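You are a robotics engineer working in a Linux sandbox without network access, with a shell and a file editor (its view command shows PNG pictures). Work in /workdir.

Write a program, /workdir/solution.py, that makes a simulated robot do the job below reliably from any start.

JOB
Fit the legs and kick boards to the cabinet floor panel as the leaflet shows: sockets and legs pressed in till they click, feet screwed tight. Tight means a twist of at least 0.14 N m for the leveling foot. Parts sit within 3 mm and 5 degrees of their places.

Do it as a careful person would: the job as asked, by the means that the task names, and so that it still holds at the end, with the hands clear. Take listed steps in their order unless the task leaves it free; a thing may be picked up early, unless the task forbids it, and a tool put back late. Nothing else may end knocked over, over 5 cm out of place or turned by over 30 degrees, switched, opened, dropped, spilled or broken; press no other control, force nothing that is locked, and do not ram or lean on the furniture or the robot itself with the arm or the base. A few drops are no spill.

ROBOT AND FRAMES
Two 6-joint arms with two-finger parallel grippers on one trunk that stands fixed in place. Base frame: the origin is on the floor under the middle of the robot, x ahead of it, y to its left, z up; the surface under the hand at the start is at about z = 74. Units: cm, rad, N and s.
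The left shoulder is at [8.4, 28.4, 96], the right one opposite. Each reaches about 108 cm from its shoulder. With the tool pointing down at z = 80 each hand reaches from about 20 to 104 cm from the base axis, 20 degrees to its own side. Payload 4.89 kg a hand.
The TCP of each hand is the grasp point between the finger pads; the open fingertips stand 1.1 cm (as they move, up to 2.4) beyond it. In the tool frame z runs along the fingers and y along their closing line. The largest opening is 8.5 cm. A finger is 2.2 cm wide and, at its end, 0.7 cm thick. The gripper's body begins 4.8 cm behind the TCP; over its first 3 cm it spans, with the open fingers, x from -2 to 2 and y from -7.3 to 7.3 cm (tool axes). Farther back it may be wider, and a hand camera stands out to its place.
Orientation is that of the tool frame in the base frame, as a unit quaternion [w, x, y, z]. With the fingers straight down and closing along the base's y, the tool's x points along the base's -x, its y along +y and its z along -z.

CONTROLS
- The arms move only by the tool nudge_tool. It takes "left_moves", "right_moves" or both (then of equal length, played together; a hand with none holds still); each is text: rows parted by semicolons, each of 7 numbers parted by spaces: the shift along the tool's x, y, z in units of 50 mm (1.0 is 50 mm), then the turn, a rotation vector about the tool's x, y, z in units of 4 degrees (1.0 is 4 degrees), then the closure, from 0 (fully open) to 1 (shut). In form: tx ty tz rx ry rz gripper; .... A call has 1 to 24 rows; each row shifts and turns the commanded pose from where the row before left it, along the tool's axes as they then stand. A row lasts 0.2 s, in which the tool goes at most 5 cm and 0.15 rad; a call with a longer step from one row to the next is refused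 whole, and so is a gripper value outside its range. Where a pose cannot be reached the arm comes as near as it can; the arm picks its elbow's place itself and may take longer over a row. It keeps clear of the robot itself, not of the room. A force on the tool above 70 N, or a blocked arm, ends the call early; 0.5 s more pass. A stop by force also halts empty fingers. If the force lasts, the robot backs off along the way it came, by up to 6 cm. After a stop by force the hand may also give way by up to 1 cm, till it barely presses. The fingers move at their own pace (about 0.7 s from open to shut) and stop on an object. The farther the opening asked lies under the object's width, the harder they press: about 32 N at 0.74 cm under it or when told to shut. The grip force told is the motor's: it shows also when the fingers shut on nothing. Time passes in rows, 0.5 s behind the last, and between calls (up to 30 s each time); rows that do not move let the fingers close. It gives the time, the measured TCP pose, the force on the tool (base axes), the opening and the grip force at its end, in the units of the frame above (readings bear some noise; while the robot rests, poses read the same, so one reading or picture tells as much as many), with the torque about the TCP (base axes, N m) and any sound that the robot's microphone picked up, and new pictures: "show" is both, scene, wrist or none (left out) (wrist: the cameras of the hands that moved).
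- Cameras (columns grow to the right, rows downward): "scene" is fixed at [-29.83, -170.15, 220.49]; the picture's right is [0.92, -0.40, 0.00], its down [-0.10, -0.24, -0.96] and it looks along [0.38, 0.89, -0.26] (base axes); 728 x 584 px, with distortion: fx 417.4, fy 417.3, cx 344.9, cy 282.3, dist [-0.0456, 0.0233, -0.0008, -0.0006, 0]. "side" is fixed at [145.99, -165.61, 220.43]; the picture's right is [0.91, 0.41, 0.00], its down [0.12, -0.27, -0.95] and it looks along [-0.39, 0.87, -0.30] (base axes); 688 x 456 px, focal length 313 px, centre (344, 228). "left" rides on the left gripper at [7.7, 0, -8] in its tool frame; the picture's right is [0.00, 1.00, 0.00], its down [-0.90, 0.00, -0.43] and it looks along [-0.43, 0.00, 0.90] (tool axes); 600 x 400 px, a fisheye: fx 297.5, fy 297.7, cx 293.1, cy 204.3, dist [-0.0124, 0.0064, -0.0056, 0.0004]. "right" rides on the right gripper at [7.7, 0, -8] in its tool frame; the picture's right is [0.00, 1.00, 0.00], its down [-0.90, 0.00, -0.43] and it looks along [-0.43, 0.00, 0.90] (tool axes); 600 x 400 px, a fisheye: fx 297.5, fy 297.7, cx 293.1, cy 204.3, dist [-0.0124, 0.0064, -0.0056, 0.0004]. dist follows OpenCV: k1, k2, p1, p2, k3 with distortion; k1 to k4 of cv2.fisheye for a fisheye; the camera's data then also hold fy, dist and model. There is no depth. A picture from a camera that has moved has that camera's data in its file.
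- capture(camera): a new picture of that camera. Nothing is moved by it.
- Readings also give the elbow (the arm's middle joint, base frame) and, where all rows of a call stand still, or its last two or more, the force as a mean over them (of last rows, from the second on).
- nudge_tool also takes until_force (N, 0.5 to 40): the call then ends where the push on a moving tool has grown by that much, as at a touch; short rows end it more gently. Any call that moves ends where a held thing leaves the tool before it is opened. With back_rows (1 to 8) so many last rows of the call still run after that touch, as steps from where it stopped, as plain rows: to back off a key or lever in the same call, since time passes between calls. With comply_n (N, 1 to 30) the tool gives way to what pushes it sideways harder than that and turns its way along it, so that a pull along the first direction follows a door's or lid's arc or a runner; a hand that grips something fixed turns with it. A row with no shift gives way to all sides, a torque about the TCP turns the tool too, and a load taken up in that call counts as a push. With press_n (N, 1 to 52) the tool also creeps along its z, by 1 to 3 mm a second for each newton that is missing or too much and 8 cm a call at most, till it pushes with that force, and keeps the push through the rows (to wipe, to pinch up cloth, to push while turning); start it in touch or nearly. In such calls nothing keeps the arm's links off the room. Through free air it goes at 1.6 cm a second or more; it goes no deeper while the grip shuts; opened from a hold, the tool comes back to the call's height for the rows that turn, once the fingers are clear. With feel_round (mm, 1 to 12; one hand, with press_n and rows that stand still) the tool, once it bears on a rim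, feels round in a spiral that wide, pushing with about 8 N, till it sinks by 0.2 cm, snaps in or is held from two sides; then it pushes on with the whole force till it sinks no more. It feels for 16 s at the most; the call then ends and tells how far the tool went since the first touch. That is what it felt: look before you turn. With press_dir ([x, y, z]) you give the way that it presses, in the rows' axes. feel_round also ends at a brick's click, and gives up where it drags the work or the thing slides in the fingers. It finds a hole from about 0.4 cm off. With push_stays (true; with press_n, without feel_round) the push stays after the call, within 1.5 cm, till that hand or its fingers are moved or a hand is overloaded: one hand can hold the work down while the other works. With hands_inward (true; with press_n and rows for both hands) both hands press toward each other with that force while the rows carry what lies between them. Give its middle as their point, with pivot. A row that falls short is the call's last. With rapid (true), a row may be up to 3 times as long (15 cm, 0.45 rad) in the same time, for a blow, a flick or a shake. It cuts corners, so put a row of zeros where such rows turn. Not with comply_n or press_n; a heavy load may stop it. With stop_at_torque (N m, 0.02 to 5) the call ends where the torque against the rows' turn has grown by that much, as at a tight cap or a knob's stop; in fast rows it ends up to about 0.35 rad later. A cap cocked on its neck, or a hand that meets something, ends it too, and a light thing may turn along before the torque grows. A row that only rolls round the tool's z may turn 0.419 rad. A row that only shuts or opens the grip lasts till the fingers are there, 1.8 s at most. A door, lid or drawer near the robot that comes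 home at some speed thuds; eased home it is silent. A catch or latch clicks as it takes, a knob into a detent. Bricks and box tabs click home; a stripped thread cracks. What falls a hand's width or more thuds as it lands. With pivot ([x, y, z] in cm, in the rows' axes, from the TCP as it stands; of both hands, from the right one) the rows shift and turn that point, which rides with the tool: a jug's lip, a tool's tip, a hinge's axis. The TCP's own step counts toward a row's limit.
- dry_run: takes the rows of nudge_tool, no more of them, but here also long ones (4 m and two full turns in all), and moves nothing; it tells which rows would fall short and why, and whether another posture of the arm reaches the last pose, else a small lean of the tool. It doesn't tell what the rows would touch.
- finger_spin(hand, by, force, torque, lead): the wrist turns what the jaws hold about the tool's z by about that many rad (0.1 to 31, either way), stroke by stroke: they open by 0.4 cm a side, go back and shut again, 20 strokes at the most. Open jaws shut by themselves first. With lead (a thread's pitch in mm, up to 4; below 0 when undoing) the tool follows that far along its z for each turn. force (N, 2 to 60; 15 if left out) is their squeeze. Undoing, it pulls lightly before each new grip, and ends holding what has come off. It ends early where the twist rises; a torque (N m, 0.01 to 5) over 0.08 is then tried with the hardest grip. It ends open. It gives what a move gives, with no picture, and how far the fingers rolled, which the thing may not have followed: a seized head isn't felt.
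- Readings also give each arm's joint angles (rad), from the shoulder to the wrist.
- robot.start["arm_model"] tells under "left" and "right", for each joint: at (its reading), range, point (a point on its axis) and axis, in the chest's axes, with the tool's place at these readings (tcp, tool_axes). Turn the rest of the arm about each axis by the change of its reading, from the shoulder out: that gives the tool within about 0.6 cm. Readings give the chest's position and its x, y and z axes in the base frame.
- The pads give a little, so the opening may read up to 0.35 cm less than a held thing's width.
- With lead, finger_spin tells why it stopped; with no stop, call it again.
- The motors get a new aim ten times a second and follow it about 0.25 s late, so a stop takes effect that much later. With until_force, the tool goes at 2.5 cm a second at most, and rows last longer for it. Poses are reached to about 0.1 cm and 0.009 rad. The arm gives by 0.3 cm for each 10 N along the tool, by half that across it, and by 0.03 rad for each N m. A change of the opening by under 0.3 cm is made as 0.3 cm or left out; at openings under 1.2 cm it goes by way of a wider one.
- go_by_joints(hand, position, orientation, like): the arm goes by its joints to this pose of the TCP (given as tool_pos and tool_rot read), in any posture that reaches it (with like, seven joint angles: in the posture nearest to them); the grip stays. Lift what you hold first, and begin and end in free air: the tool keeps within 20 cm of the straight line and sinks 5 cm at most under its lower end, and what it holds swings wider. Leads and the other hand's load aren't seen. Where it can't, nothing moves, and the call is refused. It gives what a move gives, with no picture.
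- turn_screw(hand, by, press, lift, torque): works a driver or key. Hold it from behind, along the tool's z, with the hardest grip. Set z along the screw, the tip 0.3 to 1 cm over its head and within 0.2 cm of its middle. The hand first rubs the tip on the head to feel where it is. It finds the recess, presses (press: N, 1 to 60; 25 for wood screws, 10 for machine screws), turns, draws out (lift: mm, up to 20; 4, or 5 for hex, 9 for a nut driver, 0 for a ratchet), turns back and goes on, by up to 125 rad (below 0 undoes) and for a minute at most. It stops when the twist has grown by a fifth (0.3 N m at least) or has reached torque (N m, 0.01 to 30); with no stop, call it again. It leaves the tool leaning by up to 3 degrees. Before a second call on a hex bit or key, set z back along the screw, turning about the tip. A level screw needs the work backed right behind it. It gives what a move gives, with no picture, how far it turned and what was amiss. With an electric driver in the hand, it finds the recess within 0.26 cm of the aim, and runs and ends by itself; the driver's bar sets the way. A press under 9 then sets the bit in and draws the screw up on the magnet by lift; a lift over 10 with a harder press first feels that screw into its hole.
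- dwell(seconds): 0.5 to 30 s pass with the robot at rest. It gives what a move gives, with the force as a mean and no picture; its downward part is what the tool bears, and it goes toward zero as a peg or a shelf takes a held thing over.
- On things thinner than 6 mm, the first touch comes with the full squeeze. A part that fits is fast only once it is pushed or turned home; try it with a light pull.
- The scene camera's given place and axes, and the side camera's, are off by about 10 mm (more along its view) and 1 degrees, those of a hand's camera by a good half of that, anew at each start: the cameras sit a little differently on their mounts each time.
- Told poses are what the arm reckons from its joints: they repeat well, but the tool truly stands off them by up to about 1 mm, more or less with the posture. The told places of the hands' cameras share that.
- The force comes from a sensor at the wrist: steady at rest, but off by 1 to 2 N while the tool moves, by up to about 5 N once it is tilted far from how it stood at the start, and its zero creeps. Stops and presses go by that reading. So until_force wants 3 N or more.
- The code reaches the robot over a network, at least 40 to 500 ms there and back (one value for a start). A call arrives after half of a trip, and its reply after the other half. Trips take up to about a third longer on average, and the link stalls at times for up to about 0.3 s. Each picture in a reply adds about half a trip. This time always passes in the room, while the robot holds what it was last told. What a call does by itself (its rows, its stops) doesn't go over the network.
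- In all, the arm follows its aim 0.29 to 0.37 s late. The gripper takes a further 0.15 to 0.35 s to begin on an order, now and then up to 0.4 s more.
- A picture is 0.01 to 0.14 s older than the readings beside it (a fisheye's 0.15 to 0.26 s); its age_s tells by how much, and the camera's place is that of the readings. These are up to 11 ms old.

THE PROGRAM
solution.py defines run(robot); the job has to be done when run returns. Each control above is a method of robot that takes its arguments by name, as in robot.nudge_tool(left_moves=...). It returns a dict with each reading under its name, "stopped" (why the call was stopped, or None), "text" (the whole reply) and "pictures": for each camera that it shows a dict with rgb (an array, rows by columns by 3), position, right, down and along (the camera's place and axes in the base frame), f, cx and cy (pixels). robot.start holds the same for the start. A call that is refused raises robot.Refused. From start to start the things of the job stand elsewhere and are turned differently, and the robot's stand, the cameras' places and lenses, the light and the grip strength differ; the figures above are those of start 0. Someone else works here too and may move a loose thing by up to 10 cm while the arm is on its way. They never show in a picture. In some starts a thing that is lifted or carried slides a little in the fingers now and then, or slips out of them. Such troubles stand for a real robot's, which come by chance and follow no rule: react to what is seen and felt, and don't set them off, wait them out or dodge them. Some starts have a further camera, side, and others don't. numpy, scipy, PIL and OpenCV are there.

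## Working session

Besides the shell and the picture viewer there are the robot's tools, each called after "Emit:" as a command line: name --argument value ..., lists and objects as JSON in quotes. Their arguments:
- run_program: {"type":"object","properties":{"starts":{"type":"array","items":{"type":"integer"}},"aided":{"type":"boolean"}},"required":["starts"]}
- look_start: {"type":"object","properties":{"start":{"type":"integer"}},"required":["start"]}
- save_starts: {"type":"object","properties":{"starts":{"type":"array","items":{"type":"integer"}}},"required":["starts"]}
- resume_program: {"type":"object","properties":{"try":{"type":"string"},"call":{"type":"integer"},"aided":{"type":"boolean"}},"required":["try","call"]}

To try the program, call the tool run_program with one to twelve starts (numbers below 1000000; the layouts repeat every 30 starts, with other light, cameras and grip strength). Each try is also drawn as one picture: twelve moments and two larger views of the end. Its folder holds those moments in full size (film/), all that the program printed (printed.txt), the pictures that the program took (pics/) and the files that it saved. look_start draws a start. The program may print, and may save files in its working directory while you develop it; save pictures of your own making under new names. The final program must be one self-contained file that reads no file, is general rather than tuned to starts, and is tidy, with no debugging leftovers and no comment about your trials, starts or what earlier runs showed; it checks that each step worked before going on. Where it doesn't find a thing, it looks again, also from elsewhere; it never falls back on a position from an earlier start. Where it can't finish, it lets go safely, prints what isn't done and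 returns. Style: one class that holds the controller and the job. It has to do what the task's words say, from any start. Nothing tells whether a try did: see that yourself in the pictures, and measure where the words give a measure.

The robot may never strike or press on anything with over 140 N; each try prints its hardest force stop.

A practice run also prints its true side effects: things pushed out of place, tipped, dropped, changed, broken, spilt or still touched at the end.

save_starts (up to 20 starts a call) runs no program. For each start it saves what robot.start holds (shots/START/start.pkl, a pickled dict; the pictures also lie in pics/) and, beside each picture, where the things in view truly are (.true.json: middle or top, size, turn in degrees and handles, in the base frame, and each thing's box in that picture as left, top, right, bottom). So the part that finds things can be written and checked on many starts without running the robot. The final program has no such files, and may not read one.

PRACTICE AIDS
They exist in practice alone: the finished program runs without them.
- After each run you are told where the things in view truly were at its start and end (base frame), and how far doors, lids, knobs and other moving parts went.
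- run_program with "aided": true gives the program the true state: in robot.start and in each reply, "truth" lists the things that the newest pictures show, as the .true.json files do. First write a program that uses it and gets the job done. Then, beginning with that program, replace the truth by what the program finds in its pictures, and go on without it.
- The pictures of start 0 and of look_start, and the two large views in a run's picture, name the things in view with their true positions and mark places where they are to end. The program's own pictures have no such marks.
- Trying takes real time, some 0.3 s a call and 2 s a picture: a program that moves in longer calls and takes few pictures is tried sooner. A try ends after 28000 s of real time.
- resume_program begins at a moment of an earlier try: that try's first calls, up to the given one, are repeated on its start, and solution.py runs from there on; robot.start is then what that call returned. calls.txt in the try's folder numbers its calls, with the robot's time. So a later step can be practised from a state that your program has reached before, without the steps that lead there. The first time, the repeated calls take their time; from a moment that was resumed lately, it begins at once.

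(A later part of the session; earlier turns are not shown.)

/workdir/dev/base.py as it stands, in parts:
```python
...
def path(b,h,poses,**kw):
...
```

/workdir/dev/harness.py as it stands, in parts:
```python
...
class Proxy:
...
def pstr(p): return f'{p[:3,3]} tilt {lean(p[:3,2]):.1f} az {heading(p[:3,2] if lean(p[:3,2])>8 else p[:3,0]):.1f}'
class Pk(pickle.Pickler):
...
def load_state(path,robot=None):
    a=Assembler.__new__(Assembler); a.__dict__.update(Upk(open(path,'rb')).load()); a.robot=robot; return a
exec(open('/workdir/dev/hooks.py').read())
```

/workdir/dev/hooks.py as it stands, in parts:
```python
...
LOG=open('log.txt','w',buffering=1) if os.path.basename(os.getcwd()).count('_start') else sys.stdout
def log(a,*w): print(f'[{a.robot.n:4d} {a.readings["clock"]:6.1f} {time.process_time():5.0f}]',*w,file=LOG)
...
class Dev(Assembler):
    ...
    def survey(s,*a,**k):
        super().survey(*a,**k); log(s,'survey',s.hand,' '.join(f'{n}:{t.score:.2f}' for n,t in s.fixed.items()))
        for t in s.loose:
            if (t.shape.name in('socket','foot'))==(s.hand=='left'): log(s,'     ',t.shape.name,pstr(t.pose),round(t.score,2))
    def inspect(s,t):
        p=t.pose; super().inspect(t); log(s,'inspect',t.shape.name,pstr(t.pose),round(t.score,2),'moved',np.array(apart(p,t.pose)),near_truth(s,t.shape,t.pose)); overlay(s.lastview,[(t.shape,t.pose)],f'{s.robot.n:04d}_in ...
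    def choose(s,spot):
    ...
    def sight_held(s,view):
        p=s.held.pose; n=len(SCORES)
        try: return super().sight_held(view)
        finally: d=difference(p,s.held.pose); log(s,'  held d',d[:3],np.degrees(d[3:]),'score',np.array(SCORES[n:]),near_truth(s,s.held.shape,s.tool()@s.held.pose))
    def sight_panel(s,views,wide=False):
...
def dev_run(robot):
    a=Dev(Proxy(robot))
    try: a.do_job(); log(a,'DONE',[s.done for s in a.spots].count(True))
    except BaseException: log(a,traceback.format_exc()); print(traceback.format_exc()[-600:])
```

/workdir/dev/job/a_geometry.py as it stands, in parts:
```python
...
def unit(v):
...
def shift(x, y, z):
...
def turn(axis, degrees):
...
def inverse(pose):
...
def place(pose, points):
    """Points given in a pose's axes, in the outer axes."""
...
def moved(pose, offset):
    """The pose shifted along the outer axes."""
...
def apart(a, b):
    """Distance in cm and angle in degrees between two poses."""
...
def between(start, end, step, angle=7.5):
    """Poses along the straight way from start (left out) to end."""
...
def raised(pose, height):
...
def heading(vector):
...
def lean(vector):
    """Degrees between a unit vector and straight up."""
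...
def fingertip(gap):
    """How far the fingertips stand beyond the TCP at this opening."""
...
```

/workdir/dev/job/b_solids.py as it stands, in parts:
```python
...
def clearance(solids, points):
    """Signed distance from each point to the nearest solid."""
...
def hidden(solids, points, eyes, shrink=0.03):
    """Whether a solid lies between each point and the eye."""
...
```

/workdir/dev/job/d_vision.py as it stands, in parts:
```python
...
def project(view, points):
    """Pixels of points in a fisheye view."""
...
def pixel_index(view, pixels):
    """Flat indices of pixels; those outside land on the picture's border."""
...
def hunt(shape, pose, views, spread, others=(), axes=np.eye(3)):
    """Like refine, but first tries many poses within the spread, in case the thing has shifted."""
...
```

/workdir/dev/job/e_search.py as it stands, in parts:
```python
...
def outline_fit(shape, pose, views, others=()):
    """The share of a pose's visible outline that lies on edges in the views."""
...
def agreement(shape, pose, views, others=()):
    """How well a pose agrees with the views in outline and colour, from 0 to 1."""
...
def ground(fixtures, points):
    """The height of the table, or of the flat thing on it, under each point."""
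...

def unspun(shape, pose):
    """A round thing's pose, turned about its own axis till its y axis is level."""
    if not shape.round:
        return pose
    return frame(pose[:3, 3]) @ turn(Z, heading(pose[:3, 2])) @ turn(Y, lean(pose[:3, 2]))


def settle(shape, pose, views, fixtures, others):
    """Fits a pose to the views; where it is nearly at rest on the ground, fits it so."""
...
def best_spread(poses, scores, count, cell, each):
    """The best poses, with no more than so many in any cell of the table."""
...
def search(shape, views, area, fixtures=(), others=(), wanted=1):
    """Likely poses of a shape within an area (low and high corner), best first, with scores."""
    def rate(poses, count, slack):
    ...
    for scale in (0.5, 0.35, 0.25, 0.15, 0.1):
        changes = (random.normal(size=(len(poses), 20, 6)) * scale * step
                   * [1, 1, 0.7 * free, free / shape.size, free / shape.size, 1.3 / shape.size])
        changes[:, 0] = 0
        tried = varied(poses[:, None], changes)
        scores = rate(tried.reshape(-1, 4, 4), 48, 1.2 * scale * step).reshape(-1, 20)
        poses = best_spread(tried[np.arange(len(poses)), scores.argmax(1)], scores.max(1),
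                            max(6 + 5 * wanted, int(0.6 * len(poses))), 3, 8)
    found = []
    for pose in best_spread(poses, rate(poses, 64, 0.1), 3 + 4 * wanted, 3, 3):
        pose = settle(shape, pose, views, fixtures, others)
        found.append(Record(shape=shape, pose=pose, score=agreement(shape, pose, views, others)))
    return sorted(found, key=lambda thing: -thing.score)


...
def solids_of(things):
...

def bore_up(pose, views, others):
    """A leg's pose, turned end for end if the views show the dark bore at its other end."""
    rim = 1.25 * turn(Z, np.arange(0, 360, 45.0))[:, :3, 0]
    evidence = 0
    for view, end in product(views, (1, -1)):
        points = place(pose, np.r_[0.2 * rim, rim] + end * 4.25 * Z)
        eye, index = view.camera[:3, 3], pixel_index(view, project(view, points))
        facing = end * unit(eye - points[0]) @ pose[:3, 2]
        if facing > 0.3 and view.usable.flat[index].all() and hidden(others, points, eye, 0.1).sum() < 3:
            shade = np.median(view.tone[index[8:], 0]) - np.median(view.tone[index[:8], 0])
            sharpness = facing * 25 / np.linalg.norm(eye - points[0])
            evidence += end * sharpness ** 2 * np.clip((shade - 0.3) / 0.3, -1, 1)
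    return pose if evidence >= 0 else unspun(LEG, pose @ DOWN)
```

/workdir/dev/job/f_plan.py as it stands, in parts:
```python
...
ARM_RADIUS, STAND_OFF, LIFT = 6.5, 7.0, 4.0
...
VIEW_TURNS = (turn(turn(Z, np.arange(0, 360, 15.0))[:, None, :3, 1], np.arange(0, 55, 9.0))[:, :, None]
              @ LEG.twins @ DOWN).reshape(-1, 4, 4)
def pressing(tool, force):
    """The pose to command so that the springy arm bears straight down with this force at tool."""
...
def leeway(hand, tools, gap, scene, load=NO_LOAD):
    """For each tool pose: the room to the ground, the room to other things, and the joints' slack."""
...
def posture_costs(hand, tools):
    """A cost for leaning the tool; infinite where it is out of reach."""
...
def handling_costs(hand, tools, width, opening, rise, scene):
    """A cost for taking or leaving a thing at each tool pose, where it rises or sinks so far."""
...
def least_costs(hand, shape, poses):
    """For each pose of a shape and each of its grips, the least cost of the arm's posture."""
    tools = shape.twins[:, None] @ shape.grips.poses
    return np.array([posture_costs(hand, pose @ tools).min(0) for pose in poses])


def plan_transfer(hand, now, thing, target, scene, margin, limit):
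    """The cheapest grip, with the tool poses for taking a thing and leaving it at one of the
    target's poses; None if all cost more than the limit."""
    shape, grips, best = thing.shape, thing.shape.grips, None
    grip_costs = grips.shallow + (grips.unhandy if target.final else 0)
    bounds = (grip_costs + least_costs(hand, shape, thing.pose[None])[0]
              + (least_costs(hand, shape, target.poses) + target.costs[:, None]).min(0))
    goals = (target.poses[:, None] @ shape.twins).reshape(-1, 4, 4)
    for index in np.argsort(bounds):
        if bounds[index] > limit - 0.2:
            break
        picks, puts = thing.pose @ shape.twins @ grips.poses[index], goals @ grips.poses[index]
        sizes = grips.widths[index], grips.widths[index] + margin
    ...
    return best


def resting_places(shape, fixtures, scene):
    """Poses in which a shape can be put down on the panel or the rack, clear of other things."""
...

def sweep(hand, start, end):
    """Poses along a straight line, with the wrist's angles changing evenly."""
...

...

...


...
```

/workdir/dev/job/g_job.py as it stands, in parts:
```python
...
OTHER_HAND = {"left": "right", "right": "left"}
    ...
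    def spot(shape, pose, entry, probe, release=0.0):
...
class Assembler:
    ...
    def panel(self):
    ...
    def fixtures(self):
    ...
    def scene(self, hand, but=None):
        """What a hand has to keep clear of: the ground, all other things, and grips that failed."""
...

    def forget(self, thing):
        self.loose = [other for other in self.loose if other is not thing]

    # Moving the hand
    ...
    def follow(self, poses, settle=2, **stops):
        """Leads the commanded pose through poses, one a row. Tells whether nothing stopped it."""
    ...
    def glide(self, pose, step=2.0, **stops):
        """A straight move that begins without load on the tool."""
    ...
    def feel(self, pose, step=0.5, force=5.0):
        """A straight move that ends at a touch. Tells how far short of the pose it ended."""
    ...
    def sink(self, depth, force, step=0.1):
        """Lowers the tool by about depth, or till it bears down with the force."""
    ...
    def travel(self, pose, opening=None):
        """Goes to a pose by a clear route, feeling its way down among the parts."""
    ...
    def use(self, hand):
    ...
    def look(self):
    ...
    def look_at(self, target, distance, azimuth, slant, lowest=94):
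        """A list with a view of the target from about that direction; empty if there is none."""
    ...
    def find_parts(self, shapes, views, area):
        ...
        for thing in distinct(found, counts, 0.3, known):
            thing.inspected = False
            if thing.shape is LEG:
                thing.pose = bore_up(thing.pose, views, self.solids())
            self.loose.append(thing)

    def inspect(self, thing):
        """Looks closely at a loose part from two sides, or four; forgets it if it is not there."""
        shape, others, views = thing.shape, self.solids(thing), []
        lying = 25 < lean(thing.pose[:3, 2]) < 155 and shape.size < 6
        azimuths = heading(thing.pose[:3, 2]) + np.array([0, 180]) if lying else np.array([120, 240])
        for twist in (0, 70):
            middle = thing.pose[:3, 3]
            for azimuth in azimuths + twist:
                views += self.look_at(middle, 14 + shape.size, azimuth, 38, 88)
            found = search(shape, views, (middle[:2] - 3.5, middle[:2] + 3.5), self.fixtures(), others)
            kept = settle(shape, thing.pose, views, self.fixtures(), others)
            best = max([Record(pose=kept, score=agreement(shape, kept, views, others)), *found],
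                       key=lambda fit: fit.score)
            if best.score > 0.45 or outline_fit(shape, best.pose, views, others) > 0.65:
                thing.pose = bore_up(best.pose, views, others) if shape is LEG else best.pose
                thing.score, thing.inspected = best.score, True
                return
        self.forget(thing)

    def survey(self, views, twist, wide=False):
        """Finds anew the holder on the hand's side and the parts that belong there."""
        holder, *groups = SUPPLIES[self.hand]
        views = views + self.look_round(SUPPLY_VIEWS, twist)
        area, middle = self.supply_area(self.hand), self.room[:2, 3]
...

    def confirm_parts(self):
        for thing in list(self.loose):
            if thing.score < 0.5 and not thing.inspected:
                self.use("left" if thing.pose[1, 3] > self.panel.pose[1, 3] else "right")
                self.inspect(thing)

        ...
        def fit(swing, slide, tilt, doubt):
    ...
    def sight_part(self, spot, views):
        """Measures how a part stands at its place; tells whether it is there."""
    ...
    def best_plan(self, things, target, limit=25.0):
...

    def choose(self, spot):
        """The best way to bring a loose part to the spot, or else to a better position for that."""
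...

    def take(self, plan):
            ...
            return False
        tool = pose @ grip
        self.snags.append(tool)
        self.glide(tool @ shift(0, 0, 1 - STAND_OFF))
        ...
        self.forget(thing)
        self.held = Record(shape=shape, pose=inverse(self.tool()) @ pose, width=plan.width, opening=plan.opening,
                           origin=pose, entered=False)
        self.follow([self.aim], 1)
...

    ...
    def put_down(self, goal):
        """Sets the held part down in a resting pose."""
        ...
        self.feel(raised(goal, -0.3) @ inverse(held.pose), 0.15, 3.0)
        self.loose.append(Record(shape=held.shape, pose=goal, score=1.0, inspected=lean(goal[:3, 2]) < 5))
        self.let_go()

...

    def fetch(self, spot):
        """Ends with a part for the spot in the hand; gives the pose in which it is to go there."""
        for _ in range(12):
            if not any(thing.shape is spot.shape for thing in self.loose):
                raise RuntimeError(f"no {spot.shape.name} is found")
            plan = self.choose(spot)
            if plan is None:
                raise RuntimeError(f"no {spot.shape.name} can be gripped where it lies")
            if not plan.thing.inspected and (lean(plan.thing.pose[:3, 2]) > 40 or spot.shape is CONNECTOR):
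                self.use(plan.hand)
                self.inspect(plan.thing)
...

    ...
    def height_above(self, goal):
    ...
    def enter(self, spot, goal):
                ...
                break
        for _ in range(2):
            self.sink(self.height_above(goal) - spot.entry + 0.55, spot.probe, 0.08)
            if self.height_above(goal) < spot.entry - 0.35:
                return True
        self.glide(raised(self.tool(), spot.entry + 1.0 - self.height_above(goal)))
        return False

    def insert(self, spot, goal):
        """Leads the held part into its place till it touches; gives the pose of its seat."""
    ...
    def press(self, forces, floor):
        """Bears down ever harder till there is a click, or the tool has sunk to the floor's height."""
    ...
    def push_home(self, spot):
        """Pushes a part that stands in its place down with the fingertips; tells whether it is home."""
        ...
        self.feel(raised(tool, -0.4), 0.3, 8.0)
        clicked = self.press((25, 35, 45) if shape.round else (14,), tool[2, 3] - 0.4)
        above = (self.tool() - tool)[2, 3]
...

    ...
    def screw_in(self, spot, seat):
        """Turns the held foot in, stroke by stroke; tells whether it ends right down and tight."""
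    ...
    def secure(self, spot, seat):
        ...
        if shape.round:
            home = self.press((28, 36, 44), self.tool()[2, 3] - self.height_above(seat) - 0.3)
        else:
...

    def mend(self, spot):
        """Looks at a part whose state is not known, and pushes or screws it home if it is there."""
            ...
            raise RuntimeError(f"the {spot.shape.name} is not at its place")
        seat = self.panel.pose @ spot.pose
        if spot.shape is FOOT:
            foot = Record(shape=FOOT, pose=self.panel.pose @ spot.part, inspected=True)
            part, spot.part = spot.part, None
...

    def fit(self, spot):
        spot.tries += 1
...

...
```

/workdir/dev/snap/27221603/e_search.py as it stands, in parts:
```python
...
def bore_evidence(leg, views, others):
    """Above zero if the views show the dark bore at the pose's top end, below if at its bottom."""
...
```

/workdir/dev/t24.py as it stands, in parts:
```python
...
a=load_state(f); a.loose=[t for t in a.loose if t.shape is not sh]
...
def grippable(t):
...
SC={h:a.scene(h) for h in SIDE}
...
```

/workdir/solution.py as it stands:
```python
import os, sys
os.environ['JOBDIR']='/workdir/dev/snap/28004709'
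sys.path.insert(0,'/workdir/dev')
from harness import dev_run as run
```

```bash
cd /workdir; cp -r dev/job dev/keep/v017; python3 - <<'E'
import re
def sub(f,a,b,n=1):
    s=open(f).read(); assert s.count(a)>=1,(f,a); assert n==0 or s.count(a)==n,(f,a,s.count(a)); open(f,'w').write(s.replace(a,b))
e='dev/job/e_search.py'; g='dev/job/g_job.py'; f='dev/job/f_plan.py'
s=open(e).read(); i=s.index('def bore_up(')
s=s[:i]+'''def bore_evidence(pose, views, others):
    """Above zero if the views show a leg's dark bore at the end where the pose has it, else below."""
    ring = turn(Z, np.arange(0, 360, 30.0))[:, :3, 0]
    evidence = 0
    for view, end in product(views, (1, -1)):
        points = place(pose, np.r_[0.25 * ring, 0.6 * ring, 1.25 * ring] + end * 4.25 * Z)
        eye, index = view.camera[:3, 3], pixel_index(view, project(view, points))
        facing = end * unit(eye - points[0]) @ pose[:3, 2]
        if facing > 0.3 and view.usable.flat[index].all() and hidden(others, points, eye, 0.1).mean() < 0.2:
            shade = np.median(view.tone[index[24:], 0]) - np.percentile(view.tone[index[:24], 0], 15)
            sharpness = facing * 25 / np.linalg.norm(eye - points[0])
            evidence += end * sharpness ** 2 * np.clip((shade - 0.4) / 0.25, -1, 2)
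    return evidence
'''
open(e,'w').write(s)
sub(e,'''def unspun(shape, pose):''','''def rated(shape, pose, views, others):
    """A thing at a pose, with a score for its agreement that is less if it floats or is sunk in."""
    def gap(points):
        points = place(pose, points)
        return np.minimum(points[:, 2] - TABLE, clearance(others, points)).min()

    unlikely = np.clip(max(gap(shape.points), -gap(shape.body)) - 0.35, 0, 0.4)
    return Record(shape=shape, pose=pose, score=agreement(shape, pose, views, others) * (1 - unlikely))


def unspun(shape, pose):''')
sub(e,'''    found = []
    for pose in best_spread(poses, rate(poses, 64, 0.1), 3 + 4 * wanted, 3, 3):
        pose = settle(shape, pose, views, fixtures, others)
        found.append(Record(shape=shape, pose=pose, score=agreement(shape, pose, views, others)))
''','''    found = [rated(shape, settle(shape, pose, views, fixtures, others), views, others)
             for pose in best_spread(poses, rate(poses, 64, 0.1), 3 + 4 * wanted, 3, 3)]
''')
# job
sub(g,'''    def forget(self, thing):
        self.loose = [other for other in self.loose if other is not thing]
''','''    def remember(self, shape, pose, score=1.0, inspected=False):
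        """Adds a loose part. A leg's bore is the sum of the evidence for where its bore points."""
        self.loose.append(Record(shape=shape, pose=pose, score=score, inspected=inspected, doubted=False,
                                 bore=np.zeros(3)))
        return self.loose[-1]

    def update(self, thing, pose, views):
        """Notes the pose in which the views show a loose part, a leg with its bore end first."""
        if thing.shape is LEG:
            thing.bore += bore_evidence(pose, views, self.solids(thing)) * pose[:3, 2]
            pose = pose if thing.bore @ pose[:3, 2] >= 0 else unspun(LEG, pose @ DOWN)
        thing.pose = pose

    def forget(self, thing):
        self.loose = [other for other in self.loose if other is not thing]
''')
sub(g,'''            thing.inspected = False
            if thing.shape is LEG:
                thing.pose = bore_up(thing.pose, views, self.solids())
            self.loose.append(thing)
''','''            self.update(self.remember(thing.shape, thing.pose, thing.score), thing.pose, views)
''')
s=open(g).read(); i=s.index('    def inspect(self'); j=s.index('    def survey(self')
s=s[:i]+'''    def inspect(self, thing):
        """Looks closely at a loose part from two sides or more. Tells whether it is there; if not, forgets it."""
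        shape, others, views = thing.shape, self.solids(thing), []
        lying = 25 < lean(thing.pose[:3, 2]) < 155 and shape.size < 6
        azimuths = heading(thing.pose[:3, 2]) + np.array([0, 180]) if lying else np.array([120, 240])
        thing.inspected = False
        for twist, slant in ((0, 38), (70, 38), (10, 58)):
            middle = thing.pose[:3, 3]
            for azimuth in azimuths + twist:
                views += self.look_at(middle, 14 + shape.size, azimuth, slant, 88)
            found = search(shape, views, (middle[:2] - 3.5, middle[:2] + 3.5), self.fixtures(), others)
            kept = rated(shape, settle(shape, thing.pose, views, self.fixtures(), others), views, others)
            best = max(kept, *found, key=lambda fit: fit.score) if found else kept
            if best.score > 0.45 or outline_fit(shape, best.pose, views, others) > 0.65:
                self.update(thing, best.pose, views)
                thing.score, thing.inspected = best.score, True
                if shape is not LEG or np.linalg.norm(thing.bore) > 0.4:
                    break
        if not thing.inspected:
            self.forget(thing)
        return thing.inspected

'''+s[j:]
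open(g,'w').write(s)
sub(g,"best = max(kept, *found, key=lambda fit: fit.score) if found else kept","best = max([kept, *found], key=lambda fit: fit.score)")
s=open(g).read(); i=s.index('    def choose(self'); j=s.index('        tool = pose @ grip\n')
s=s[:i]+'''    def stopovers(self, spot):
        """Where a part can be set down on its way to the spot, with the costs of going on from there."""
        shape, goal = spot.shape, self.panel.pose @ spot.pose
        poses = resting_places(shape, self.fixtures(), self.scene(self.hand))
        onward = np.min([(least_costs(hand, shape, poses) + least_costs(hand, shape, goal[None])
                          + shape.grips.unhandy).min(1) for hand in SIDE], 0)
        return Record(poses=poses, costs=np.minimum(onward, 12) + 4, final=False, rise=LIFT)

    def candidates(self, shape):
        """The loose parts of a shape, upright ones first; but only those on the panel, if there are any."""
        things = sorted((thing for thing in self.loose if thing.shape is shape), key=lambda thing: lean(thing.pose[:3, 2]))
        return [thing for thing in things if ground([self.panel], thing.pose[None, :3, 3])[0] > TABLE] or things

    def choose(self, spot):
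        """The best way to bring a loose part to the spot, or else to a better position for that."""
        things, goal = self.candidates(spot.shape), raised(self.panel.pose @ spot.pose, spot.release)
        direct = self.best_plan(things, Record(poses=goal[None], costs=np.zeros(1), final=True,
                                               rise=spot.entry - spot.release + 2.5))
        if direct and direct.cost < 9:
            return direct
        return self.best_plan(things, self.stopovers(spot), direct.cost if direct else 35.0) or direct

    def take(self, plan):
        """Grips a part after a last look. Tells whether it did; if not, the plan is out of date."""
        thing, shape, expected = plan.thing, plan.thing.shape, plan.thing.pose
        self.use(plan.hand)
        self.travel(plan.pick @ shift(0, 0, -STAND_OFF), plan.opening)
        views, others = [self.look()], self.solids(thing)
        pose = hunt(shape, expected, views, [0.4, 0.4, 0.08, 1.5, 1.5, 4], others)
        if outline_fit(shape, pose, views, others) > 0.42:
            self.update(thing, pose, views)
        elif not thing.doubted:
            thing.doubted = True
            if not self.inspect(thing):
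                raise RuntimeError(f"the {shape.name} is not where it was")
            return False
        distance, degrees = apart(expected, thing.pose)
        if distance > 0.6 or degrees > 8:
            return False
'''+s[j:]
open(g,'w').write(s)
sub(g,"        tool = pose @ grip\n","        tool = thing.pose @ inverse(expected) @ plan.pick\n")
sub(g,'''        self.held = Record(shape=shape, pose=inverse(self.tool()) @ pose, width=plan.width, opening=plan.opening,
                           origin=pose, entered=False)''','''        self.held = Record(shape=shape, pose=inverse(self.tool()) @ thing.pose, width=plan.width,
                           opening=plan.opening, origin=thing.pose, entered=False)''')
sub(g,'''        self.loose.append(Record(shape=held.shape, pose=goal, score=1.0, inspected=lean(goal[:3, 2]) < 5))
''','''        self.remember(held.shape, goal, inspected=lean(goal[:3, 2]) < 5).bore += 0.2 * goal[:3, 2]
''')
sub(g,'''    def fetch(self, spot):''','''    def drag(self, things):
        """Slides one of the things out of its tight place, under the shut fingertips."""
        for thing, hand in product(things, (self.hand, OTHER_HAND[self.hand])):
            way = plan_drag(hand, thing, self.scene(hand, thing), self.fixtures())
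            if way is not None:
                tool, offset = way
                self.use(hand)
                self.travel(raised(tool, LIFT), 0.0)
                self.snags.append(tool)
                self.feel(raised(tool, -0.6), 0.2, 4.0)
                start = self.tool()
                self.follow([pressing(start, 10)])
                self.follow(between(self.aim, moved(self.aim, offset), 0.5), until_force=15)
                thing.pose, thing.inspected = moved(thing.pose, (self.tool() - start)[:3, 3] * (1, 1, 0)), False
                self.glide(raised(self.tool(), LIFT), 1.0)
                return self.inspect(thing)
        raise RuntimeError(f"no {things[0].shape.name} can be gripped where it lies")

    def fetch(self, spot):''')
sub(g,'''            if not any(thing.shape is spot.shape for thing in self.loose):
                raise RuntimeError(f"no {spot.shape.name} is found")
            plan = self.choose(spot)
            if plan is None:
                raise RuntimeError(f"no {spot.shape.name} can be gripped where it lies")
            if not plan.thing.inspected and (lean(plan.thing.pose[:3, 2]) > 40 or spot.shape is CONNECTOR):
''','''            things = self.candidates(spot.shape)
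            if not things:
                raise RuntimeError(f"no {spot.shape.name} is found")
            plan = self.choose(spot)
            if plan is None and not all(thing.inspected for thing in things):
                self.confirm_parts(things)
            elif plan is None:
                self.drag(things)
            elif not plan.thing.inspected and (lean(plan.thing.pose[:3, 2]) > 40 or spot.shape is CONNECTOR):
''')
sub(g,'''    def confirm_parts(self):
        for thing in list(self.loose):
            if thing.score < 0.5 and not thing.inspected:
''','''    def confirm_parts(self, things=()):
        """Inspects these parts, or else those that were not seen clearly."""
        for thing in things or [thing for thing in self.loose if thing.score < 0.5]:
            if not thing.inspected:
''')
sub(g,"self.press((25, 35, 45) if","self.press((25, 33, 40) if")
sub(g,"self.press((28, 36, 44),","self.press((28, 34, 40),")
# deeper entry for boards and connector
sub(g,'''        for _ in range(2):
            self.sink(self.height_above(goal) - spot.entry + 0.55, spot.probe, 0.08)
            if self.height_above(goal) < spot.entry - 0.35:
                return True
''','''        inside = spot.entry - (0.35 if spot.shape.round else 0.8)
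        for _ in range(2):
            self.sink(self.height_above(goal) - inside + 0.2, spot.probe, 0.08)
            if self.height_above(goal) < inside:
                return True
''')
s=open(g).read(); i=s.index('        seat = self.panel.pose @ spot.pose\n        if spot.shape is FOOT:\n            foot'); j=s.index('    def fit(self')
s=s[:i]+'''        seat, pose = self.panel.pose @ spot.pose, self.panel.pose @ spot.part
        if spot.shape is LEG and bore_evidence(pose, views, self.solids(spot)) < -0.3:
            plan = self.take_hold(spot, pose @ DOWN, self.stopovers(spot))
            self.glide(raised(self.tool(), LIFT), 0.6)
            self.put_down(plan.goal)
            raise RuntimeError("the leg was upside down")
        if spot.shape is FOOT:
            self.take_hold(spot, pose, Record(poses=seat[None], costs=np.zeros(1), final=True, rise=2))
            spot.part, self.held.entered = spot.pose, True
            return self.screw_in(spot, seat)
        return self.push_home(spot) and self.sight_part(spot, self.look_at(*viewpoint))

'''+s[j:]
open(g,'w').write(s)
sub(g,'''    def mend(self, spot):''','''    def take_hold(self, spot, pose, target):
        """Grips the part that stands in a spot, in a way that suits the target; gives the plan."""
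        part, spot.part = spot.part, None
        thing = self.remember(spot.shape, pose, inspected=True)
        thing.doubted = True
        try:
            for _ in range(3):
                plan = self.best_plan([thing], target, 35.0)
                if plan and self.take(plan):
                    return plan
            raise RuntimeError(f"the {spot.shape.name} cannot be gripped in its place")
        finally:
            self.forget(thing)
            spot.part = None if self.held else part

    def mend(self, spot):''')
sub(f,'''    tools = shape.twins[:, None] @ shape.grips.poses
    return np.array([posture_costs(hand, pose @ tools).min(0) for pose in poses])
''','''    tools = shape.twins[:, None] @ shape.grips.poses
    return np.reshape([posture_costs(hand, pose @ tools).min(0) for pose in poses], (-1, tools.shape[1]))
''')
sub(f,"(least_costs(hand, shape, target.poses) + target.costs[:, None]).min(0))","(least_costs(hand, shape, target.poses) + target.costs[:, None]).min(0, initial=np.inf))")
sub(f,'''def sweep(hand, start, end):''','''def plan_drag(hand, thing, scene, fixtures):
    """A pose with the shut fingertips on a thing, and a level shift that brings it into the open; or None."""
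    solids, middle = scene.ground + scene.things, thing.pose[:3, 3]
    column = middle + np.mgrid[-1:1.1:0.5, -1:1.1:0.5, -2:5:0.1].reshape(3, -1).T
    top = column[clearance(solids_of([thing]), column) < 0.05, 2].max()
    tools = shift(*middle[:2], top) @ VIEW_TURNS[::5] @ shift(0, 0, -fingertip(0))
    costs = handling_costs(hand, tools, 0, 0, LIFT, scene)
    tools = tools[np.argsort(costs)[:min(60, np.isfinite(costs).sum())]]
    compass = turn(Z, heading(thing.pose[:3, 2]) + np.arange(0, 360, 7.5))[:, :3, 0]
    offsets = np.concatenate([length * compass for length in (3, 5, 8, 12, 16, 21)])
    ends = middle + offsets
    floor = ground(fixtures, middle[None])[0]
    spots = (ends * (1, 1, 0) + (floor + 0.7) * Z)[:, None]
    hemmed_in = hidden(solids, spots + np.r_[4.5 * compass, 9 * compass + 6 * Z], spots).mean(-1)
    rolling = np.abs(np.cross(offsets, thing.pose[:3, 2])[:, 2]) * (thing.shape is LEG)
    costs = (10 * hemmed_in + 0.06 * np.linalg.norm(offsets, axis=1) + 0.5 * rolling
             + 0.2 * np.maximum(np.abs(ends[:, 0] - 76) - 12, 0))
    points = place(thing.pose, thing.shape.points[:150])
    least = min(clearance(solids, points).min(), 0) - 0.2
    for index in np.argsort(costs) if len(tools) else ():
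        way = offsets[index] * np.linspace(0, 1, 12)[1:, None, None]
        if (ends[index, 0] > 58 and ground(fixtures, ends[index, None])[0] == floor
                and clearance(solids, points + way).min() > least):
            free = (leeway(hand, moved(tools, way), 0, scene) > [0.1, 0.2, 0.05]).all((0, 2))
            if free.any():
                return tools[free.argmax()], offsets[index]
    return None


def sweep(hand, start, end):''')
h='dev/hooks.py'
sub(h,"p=t.pose; super().inspect(t); log(s,'inspect',t.shape.name,pstr(t.pose),round(t.score,2),","p=t.pose; r=super().inspect(t); log(s,'inspect',r,t.shape.name,pstr(t.pose),round(t.score,2),f'bore {np.linalg.norm(t.bore):.2f}',")
sub(h,"f'{s.robot.n:04d}_inspect')","f'{s.robot.n:04d}_inspect'); return r\n    def drag(s,things): log(s,'drag',things[0].shape.name); s.verbose=1; return super().drag(things)")
sub(h,"        p=s.held.pose; n=len(SCORES)\n","        p=s.held.pose; n=len(SCORES)\n        if LOG is not sys.stdout: Pk(open('held.pkl','ab')).dump((s.robot.n,s.held,view.shot,s.cameras[s.hand],s.robot.__dict__.get('seen',[])))\n")
sub(h,"log(s,'     ',t.shape.name,pstr(t.pose),round(t.score,2))","log(s,'     ',t.shape.name,pstr(t.pose),round(t.score,2),f'bore {np.linalg.norm(t.bore):.2f}'*(t.shape is LEG))")
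sub('dev/harness.py',"a.robot=robot; return a","a.robot=robot\n    for t in a.loose: t.__dict__.setdefault('doubted',False); t.__dict__.setdefault('bore',np.zeros(3))\n    return a")
E
cat dev/build.py; cat dev/t24.py; ls runs/017_start63/st_*; tail -5 runs/017_start63/calls.txt | cut -c1-150
```

```text
import sys,glob,shutil,os,time
if sys.argv[1:]==['dev']:
    d='/workdir/dev/snap/'+time.strftime('%d%H%M%S'); shutil.copytree('/workdir/dev/job',d)
    open('/workdir/solution.py','w').write(f"import os, sys\nos.environ['JOBDIR']={d!r}\nsys.path.insert(0,'/workdir/dev')\nfrom harness import dev_run as run\n")
else:
    open('/workdir/solution.py','w').write(''.join(open(f).read() for f in sorted(glob.glob('/workdir/dev/job/[a-z]_*.py'))))
import sys; sys.path.insert(0,'/workdir/dev')
from top import *
f,name,N=sys.argv[1],sys.argv[2],int(sys.argv[3]); sh=SHAPES[name]; lo,hi=eval(sys.argv[4]); rests=eval(sys.argv[5])
a=load_state(f); a.loose=[t for t in a.loose if t.shape is not sh]
if '33' in f: a.fixed['leaflet'].pose=moved(a.fixed['leaflet'].pose,np.array([2,-14.5,0]))
rng=np.random.default_rng(1); bad=[]; mk=[]; n=0; sol=a.solids()
def grippable(t):
    G=sh.grips
    for i in np.argsort(G.shallow+(np.arange(len(G.shallow))*7919%13)*.01):
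        for hand in (('right','left') if t.pose[1,3]<10 else ('left','right')):
            if hand!=supplier(sh) and abs(t.pose[1,3]+8)>25: continue
            if np.isfinite(handling_costs(hand,t.pose@sh.twins@G.poses[i],G.widths[i],G.widths[i]+1,LIFT,SC[hand])).any(): return G.shallow[i]
    return None
SC={h:a.scene(h) for h in SIDE}
while n<N:
    xy=rng.uniform(lo,hi); p=np.r_[xy,0]; p[2]=ground(a.fixtures(),p[None])[0]
    pose=unspun(sh,frame(p)@turn(Z,rng.uniform(0,360))@sh.rests[rng.choice(rests)])
    if clearance(sol,place(pose,sh.points)).min()<-.03: continue
    n+=1; g=grippable(Record(shape=sh,pose=pose))
    if g is None: bad.append(pose)
    elif g>3: mk.append(pose)
print(name,'n',n,'makeshift',len(mk),'bad',len(bad))
for p in bad: print('  ',pstr(p))
pickle.dump(bad,open(f'/tmp/bad_{name}.pkl','wb'))
runs/017_start63/st_0036_socket.pkl
runs/017_start63/st_0056_socket.pkl
runs/017_start63/st_0073_socket.pkl
runs/017_start63/st_0089_socket.pkl
runs/017_start63/st_0107_leg.pkl
runs/017_start63/st_0126_leg.pkl
runs/017_start63/st_0144_leg.pkl
runs/017_start63/st_0169_leg.pkl
runs/017_start63/st_0193_frontboard.pkl
runs/017_start63/st_0212_sideboard.pkl
runs/017_start63/st_0231_connector.pkl
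runs/017_start63/st_0264_connector.pkl
runs/017_start63/st_0280_connector.pkl
runs/017_start63/st_0296_connector.pkl
runs/017_start63/st_0312_connector.pkl
runs/017_start63/st_0328_connector.pkl
340 902.1 s capture
341 906.5 s nudge_tool
342 906.5 s capture
343 909.3 s nudge_tool
344 909.4 s capture
```

```bash
cd /workdir/dev; cat >> t24.py <<'E'
for p in bad:
    t=Record(shape=sh,pose=p); t0=time.time(); res='none'
    for k in range(3):
        w=plan_drag('right',t,SC['right'],a.fixtures()) or plan_drag('left',t,SC['left'],a.fixtures())
        if w is None: break
        t.pose=moved(t.pose,w[1]); g=grippable(t); res=f'{k} {w[1]} lean {lean(-w[0][:3,2]):.0f} -> {g}'
        if g is not None: break
    print('  drag',pstr(p),res,f'{time.time()-t0:.1f}s')
E
(python3 t24.py ../runs/017_start63/st_0231_connector.pkl connector 80 '((62,-34),(100,4))' '[1,2,3]' > /tmp/a.txt 2>&1 &  python3 t24.py ../runs/017_start63/st_0169_leg.pkl leg 80 '((62,-34),(100,4))' '[1]' > /tmp/b.txt 2>&1; wait); grep -v '^   \[' /tmp/a.txt /tmp/b.txt
```

```text
/tmp/a.txt:connector n 80 makeshift 4 bad 1
/tmp/a.txt:  drag [ 65.56 -11.22  74.95] tilt 90.0 az 93.7 0 [-4.48  2.21  0.  ] lean 0 -> 0.0 0.8s
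/tmp/b.txt:leg n 80 makeshift 5 bad 0
```

```bash
cd /workdir; python3 - <<'E'
s=open('dev/hooks.py').read()
s=s.replace('''    a=Dev(Proxy(robot))
''','''    a=Dev(Proxy(robot))
    if os.environ.get('RESUME'):
        b=load_state(os.environ['RESUME']); a.__dict__.update({k:v for k,v in b.__dict__.items() if k not in('robot','readings')})
        for sp in a.spots: sp.tries=0
        exec(os.environ.get('PRE',''))
''')
open('dev/hooks.py','w').write(s)
s=open('dev/build.py').read()
s=s.replace("if sys.argv[1:]==['dev']:","if sys.argv[1:2]==['dev']:").replace("sys.path.insert(0,'/workdir/dev')\\n","os.environ.update({dict(zip(('RESUME','PRE'),sys.argv[2:]))!r})\\nsys.path.insert(0,'/workdir/dev')\\n")
open('dev/build.py','w').write(s)
E
python3 dev/build.py dev /workdir/runs/017_start63/st_0280_connector.pkl; cat solution.py; sed -n 276,284p runs/017_start63/calls.txt
```

```text
import os, sys
os.environ['JOBDIR']='/workdir/dev/snap/28012007'
os.environ.update({'RESUME': '/workdir/runs/017_start63/st_0280_connector.pkl'})
sys.path.insert(0,'/workdir/dev')
from harness import dev_run as run
276 655.5 s capture
277 659.1 s nudge_tool
278 659.1 s capture
279 662.0 s nudge_tool
280 662.0 s capture
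281 695.3 s nudge_tool
282 695.3 s capture
283 699.1 s nudge_tool
284 699.2 s capture
```

Emit:
resume_program --try "017_start63" --call 280 --aided true

```text
start 63: the program ran to its end; ended at 1535 s after 369 calls; force stops 0; side effects: none; picture: runs/018_start63/film.png
truly, at the start (base frame, cm): cabinet floor panel middle [83.3, -7.9, 74.9], turned -93.0 degrees; front kick board middle [82.0, -39.4, 79.3], turned 0.0 degrees; side kick board middle [82.3, -48.2, 79.3], turned 0.0 degrees; corner connector middle [102.6, -28.6, 75.5], turned -88.0 degrees; leg socket middle [65.9, 16.5, 76.1], turned 173.0 degrees; cabinet leg middle [64.3, -33.3, 76.1], turned -118.0 degrees; leveling foot middle [82.3, 22.7, 76.5], turned -92.0 degrees; leg socket middle [82.0, 14.2, 77.1], turned -92.0 degrees; cabinet leg middle [76.4, -30.3, 79.4], turned -90.0 degrees; leveling foot middle [92.3, 22.4, 76.5], turned -92.0 degrees; leg socket middle [92.0, 13.9, 77.1], turned -92.0 degrees; cabinet leg middle [71.4, -29.0, 76.8], turned 22.0 degrees; leveling foot middle [72.5, 31.5, 76.5], turned -92.0 degrees; leg socket middle [72.3, 23.0, 77.1], turned -92.0 degrees; cabinet leg middle [88.8, -30.3, 79.4], turned -90.0 degrees; leveling foot middle [82.5, 31.2, 76.5], turned -92.0 degrees
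truly, at the end (base frame, cm): cabinet floor panel middle [83.3, -8.3, 74.9], turned -93.0 degrees; front kick board middle [73.8, -6.4, 79.9], turned -94.0 degrees; side kick board middle [84.0, -19.0, 79.9], turned -3.0 degrees; corner connector middle [70.9, -20.4, 79.9], turned -180.0 degrees; cabinet leg middle [75.4, 1.7, 80.5], turned -132.0 degrees; leveling foot middle [92.4, 0.7, 84.8], turned -99.0 degrees; leg socket middle [92.4, 0.7, 76.5], turned -96.0 degrees; cabinet leg middle [91.3, -18.3, 80.5], turned -83.0 degrees; leveling foot middle [74.3, -17.3, 84.8], turned -121.0 degrees; leg socket middle [75.4, 1.7, 76.5], turned -101.0 degrees; cabinet leg middle [74.3, -17.3, 80.5], turned -75.0 degrees; leveling foot middle [91.3, -18.3, 84.8], turned -132.0 degrees; leg socket middle [91.3, -18.3, 76.5], turned -124.0 degrees; cabinet leg middle [92.4, 0.7, 80.5], turned -63.0 degrees; leveling foot middle [75.4, 1.7, 84.8], turned -119.0 degrees
```

```bash
cd /workdir; head -60 runs/018_start63/log.txt | cut -c1-220
```

```text
[   0  662.0     5] ===== connector [-12.3 -13.3]
[   5  678.5    14] inspect True connector [ 78.35 -23.71  76.15] tilt 90.0 az 176.4 0.58 bore 0.00 moved [  1.16 179.67] | truth d [ 0.01 -0.01  0.05] yaw -94.0 tilt 90
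[   5  678.5    22] drag connector
[   6  695.4    22]   row err [0.05 0.46] r p [ 78.16 -24.07  85.99] F [0.1 1.7 1.1] T [-0.25  0.02  0.01] gap 0.0 
[   7  697.4    22]   row err [0.04 0.61] r p [ 78.17 -24.05  83.55] F [0.7 1.6 0.8] T [-0.21  0.08  0.01] gap 0.0 
[   8  702.6    22]   row STOP err [0.59 0.27] r p [ 78.05 -24.13  79.49] F [0.1 1.8 2. ] T [-0.27  0.06  0.01] gap 0.0 in row 23 (right hand): force; 's line, as far along as the to
[   9  703.9    22]   row err [0.28 0.11] r p [ 78.05 -24.15  79.47] F [-1.7  1.3  9.8] T [-0.37  0.1   0.03] gap 0.0 
[  11  711.9    22]   row err [0.32 0.44] r p [ 62.1  -24.98  79.44] F [1.4 2.2 7.8] T [-0.12 -0.05  0.03] gap 0.0 
[  12  713.8    22]   row err [0.34 0.4 ] r p [ 61.99 -25.01  83.12] F [-0.2  1.9  0.4] T [-0.24 -0.04  0.  ] gap 0.0 
[  13  717.4    22]   row err [0.07 0.29] r p [ 59.93 -25.35  88.02] F [2.1 1.7 0.5] T [-0.18  0.29 -0.1 ] gap 8.53 
[  16  724.7    22]   row err [0.06 0.26] r p [ 64.86 -23.68  88.01] F [-0.6 -0.1 -0.3] T [ 0.03 -0.07  0.  ] gap 8.53 
[  17  724.7    26] inspect True connector [ 63.02 -24.02  76.15] tilt 90.0 az 175.1 0.65 bore 0.00 moved [0.82 1.29] | truth d [-0.03 -0.02  0.05] yaw -133.0 tilt 90
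[  17  724.7    26] plan left connector [ 63.02 -24.02  76.15] tilt 90.0 az 175.1 cost 4.4 final True open 5.1 lean 40->50 cam [-12.07   0.6    2.68] tcp [-0.99  0.6   3.43] goal [ 70.26 -20.49  83.91] (0.2s)
[  19  735.2    26]   row err [0.11 0.16] r p [ 50.07 -45.09 108.01] F [1.2 1.  0.8] T [-0.11  0.17  0.02] gap 8.53 
[  21  742.4    26]   row err [0.08 0.26] l p [ 55.09 -23.9   82.44] F [-0.4 -2.4 -1.3] T [ 0.31 -0.18  0.12] gap 5.12 
[  23  743.9    26]   row err [0.07 0.56] l p [ 55.84 -24.03  81.93] F [-0.4 -2.3 -0.9] T [ 0.28 -0.13  0.14] gap 5.12 
[  24  747.5    26]   row err [0.07 0.59] l p [ 59.49 -24.25  77.18] F [ 0.3 -2.  -0.8] T [ 0.25 -0.07  0.08] gap 5.12 
[  25  749.5    26]   row err [0.07 0.7 ] l p [ 59.49 -24.25  77.19] F [-0.2 -1.8 -0.2] T [ 0.25 -0.13  0.08] gap 3.04 
[  25  749.5    26] take [ 62.97 -24.    76.1 ] tilt 88.5 az 175.2 moved [0.08 1.51] score [0.62] gap 3.04 36.7 F [-0.2 -1.8 -0.2] | truth d [-0.1   0.01 -0.  ] yaw 140.0 tilt 90
[  26  752.0    26]   row err [0.06 0.16] l p [ 59.54 -24.29  81.18] F [ 0.1 -2.8 -1.8] T [ 0.33 -0.14  0.15] gap 3.04 
[  30  762.0    27]   held d [-0.09 -0.02  0.12] [-1.43  4.65 -1.06] score [0.62 0.6 ] | truth d [ 0.07  0.08 -0.03] yaw 177.0 tilt 178
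[  30  762.0    27]   panel d [-0.1  -0.   -0.01] [ 0.   -0.01  0.05] score 0.60 | truth d [-0.09 -0.02  0.  ] yaw -93.0 tilt 0
[  30  762.0    27]   boards offset [-0.01  0.02  0.  ]
[  36  771.5    27]   sink 1.46 4 stop l p [ 68.89 -19.73  91.49] F [-0.5 -2.3 -0.8] T [ 0.23 -0.19  0.17] gap 3.04 in row 9 (left hand): force; 's line, as far along as the tool
[  37  773.0    27]   sink 1.06 4 stop l p [ 68.85 -19.73  91.49] F [-0.1 -2.6 -0.2] T [ 0.26 -0.16  0.2 ] gap 3.04 in row 5 (left hand): force; 's line, as far along as the tool
[  38  774.2    27] enter False 0.96 lined [0.03 0.05 0.06] [-0.27  0.2   0.15]
[  41  777.1    27]   held d [0.01 0.   0.07] [-0.   -0.86  0.01] score [0.54 0.56] | truth d [ 0.17  0.09 -0.03] yaw 175.0 tilt 177
[  41  777.1    28]   panel d [-0.    0.03  0.  ] [0.01 0.01 0.05] score 0.58 | truth d [-0.1   0.01  0.  ] yaw -93.0 tilt 0
[  41  777.1    28]   boards offset [ 0.02 -0.03 -0.  ]
[  45  786.8    28]   sink 1.43 4 free l p [ 68.81 -19.83  90.46] F [ 0.1 -2.4 -1.4] T [ 0.26 -0.14  0.19] gap 3.04 
[  45  786.8    28] enter True -1.04 lined [-0.03 -0.    0.03] [-0.06 -0.11  0.1 ]
[  46  790.1    28]   sink 2.52 5 free l p [ 68.86 -19.84  87.86] F [ 0.3 -2.7 -1.1] T [ 0.29 -0.08  0.21] gap 3.04 
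[  47  792.5    28]   sink 0.52 5 free l p [ 68.86 -19.86  87.24] F [-0.4 -2.  -1. ] T [ 0.23 -0.19  0.17] gap 3.04 
[  47  792.5    28]   release at 3.90
[  49  796.6    28] secure False
[  51  799.3    28]   panel d [ 0.04 -0.05 -0.  ] [ 0.   -0.02 -0.05] score 0.61 | truth d [-0.05 -0.03  0.  ] yaw -93.0 tilt 0
[  51  799.3    29]   part connector True 0.6 [ 0.07 -0.16 -0.15] tilt 1.0 az 0.7
[  55  812.6    29]   sink 0.38 14 free l p [ 70.17 -21.08  86.48] F [-3.1  3.  20.2] T [ 0.22  0.05 -0.05] gap 0.0 
[  56  814.3    29]   pushed True
[  58  818.4    30]   part connector True 0.63 [ 0.09 -0.15 -0.11] tilt 0.8 az 0.7
[  58  818.4    30] ===== foot [ 8.5 -9.5]
[  58  818.4    30] plan right foot [72.47 31.5  76.54] tilt 0.0 az 156.4 cost 2.6 final True open 6.8 lean 20->20 cam [ 2.71 10.12  7.38] tcp [0.13 0.49 2.5 ] goal [ 91.2  -17.92  84.78] (0.7s)
[  65  838.3    31] take [72.46 31.52 76.49] tilt 0.7 az 156.4 moved [0.06 0.67] score [0.7] gap 4.71 36.5 F [0.6 1.9 3.7] | truth d [-0.04 -0.08 -0.01] yaw -92.0 tilt 0
[  68  845.0    31]   held d [-0.07  0.01  0.09] [-0.34 -0.42  0.04] score [0.61 0.6 ] | truth d [0.08 0.06 0.05] yaw -131.0 tilt 1
[  68  845.0    31]   panel d [0.03 0.04 0.02] [ 0.02 -0.02  0.01] score 0.56 | truth d [-0.03  0.01  0.03] yaw -93.0 tilt 0
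[  74  855.7    31]   sink 0.95 5 stop r p [ 90.7  -18.05  88.6 ] F [1.  2.  1.7] T [-0.35  0.23 -0.07] gap 4.71 in row 15 (right hand): force; 's line, as far along as the to
[  74  855.7    31] enter True -0.61 lined [ 0.04 -0.04 -0.  ] [0.28 0.16 0.02]
[  75  857.2    31]   sink 0.60 4 stop r p [ 90.7  -18.05  88.6 ] F [1.  2.7 2.6] T [-0.44  0.13 -0.06] gap 4.71 in row 5 (right hand): force; 's line, as far along as the too
[  76  860.7    31]   stroke False sank 0.10 r p [ 91.14 -17.39  88.5 ] F [-2.7 -3.5  4.3] T [-0.07  0.23 -0.02] gap 4.71 
[  83  879.2    31]   stroke False sank 0.21 r p [ 91.17 -17.29  88.32] F [-1.4  0.1  4. ] T [0.06 0.13 0.01] gap 4.77 
[  90  896.8    31]   stroke False sank 0.21 r p [ 91.21 -17.31  88.18] F [-0.5 -1.6  4. ] T [ 0.18  0.2  -0.02] gap 4.8 
[  97  914.5    31]   stroke False sank 0.21 r p [ 91.24 -17.26  88.01] F [1.3 0.2 3.7] T [ 0.04  0.26 -0.05] gap 4.71 
[ 105  942.8    31]   stroke True sank 0.21 r p [ 91.29 -17.28  87.93] F [0.8 1.9 8.5] T [ 0.04  0.27 -0.01] gap 4.77 
[ 111  960.9    31]   row STOP err [  1.06 113.51] r p [ 90.76 -18.26  87.54] F [0.4 2.3 2.1] T [-0.29  0.09 -0.08] gap 4.71 in row 22 (right hand): the torque grew by the amount asked; t
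[ 127  980.6    32]   tighten False [-0.09 -0.02  0.03  0.01  0.01 -0.01 -0.02 -0.03 -0.03 -0.04 -0.04 -0.06 -0.03 -0.03 -0.01 -0.02 -0.03]
[ 128  985.6    32]   stroke True sank 0.22 r p [ 91.15 -17.43  87.41] F [-2.  -0.7  0.9] T [ 0.13  0.2  -0.05] gap 4.71 
[ 134  999.2    32]   row STOP err [  1.39 175.92] r p [ 91.23 -18.65  87.56] F [-0.2  2.8  1.2] T [-0.28 -0.1  -0.1 ] gap 4.8 in row 6 (right hand): the torque grew by the amount asked; th
[ 146 1014.2    32]   tighten True [-0.06  0.17  0.15  0.17  0.22  0.21  0.2   0.2   0.23  0.25  0.28  0.38  0.95]
[ 146 1014.2    32]   stroke True sank 0.04 r p [ 91.02 -18.6   87.51] F [ 1.8  2.8 -0.2] T [-0.37 -0.01  0.91] gap 4.8 
[ 150 1019.5    32] screwed True
```

```bash
cd /workdir
python3 dev/build.py dev
```

```text
(no output)
```

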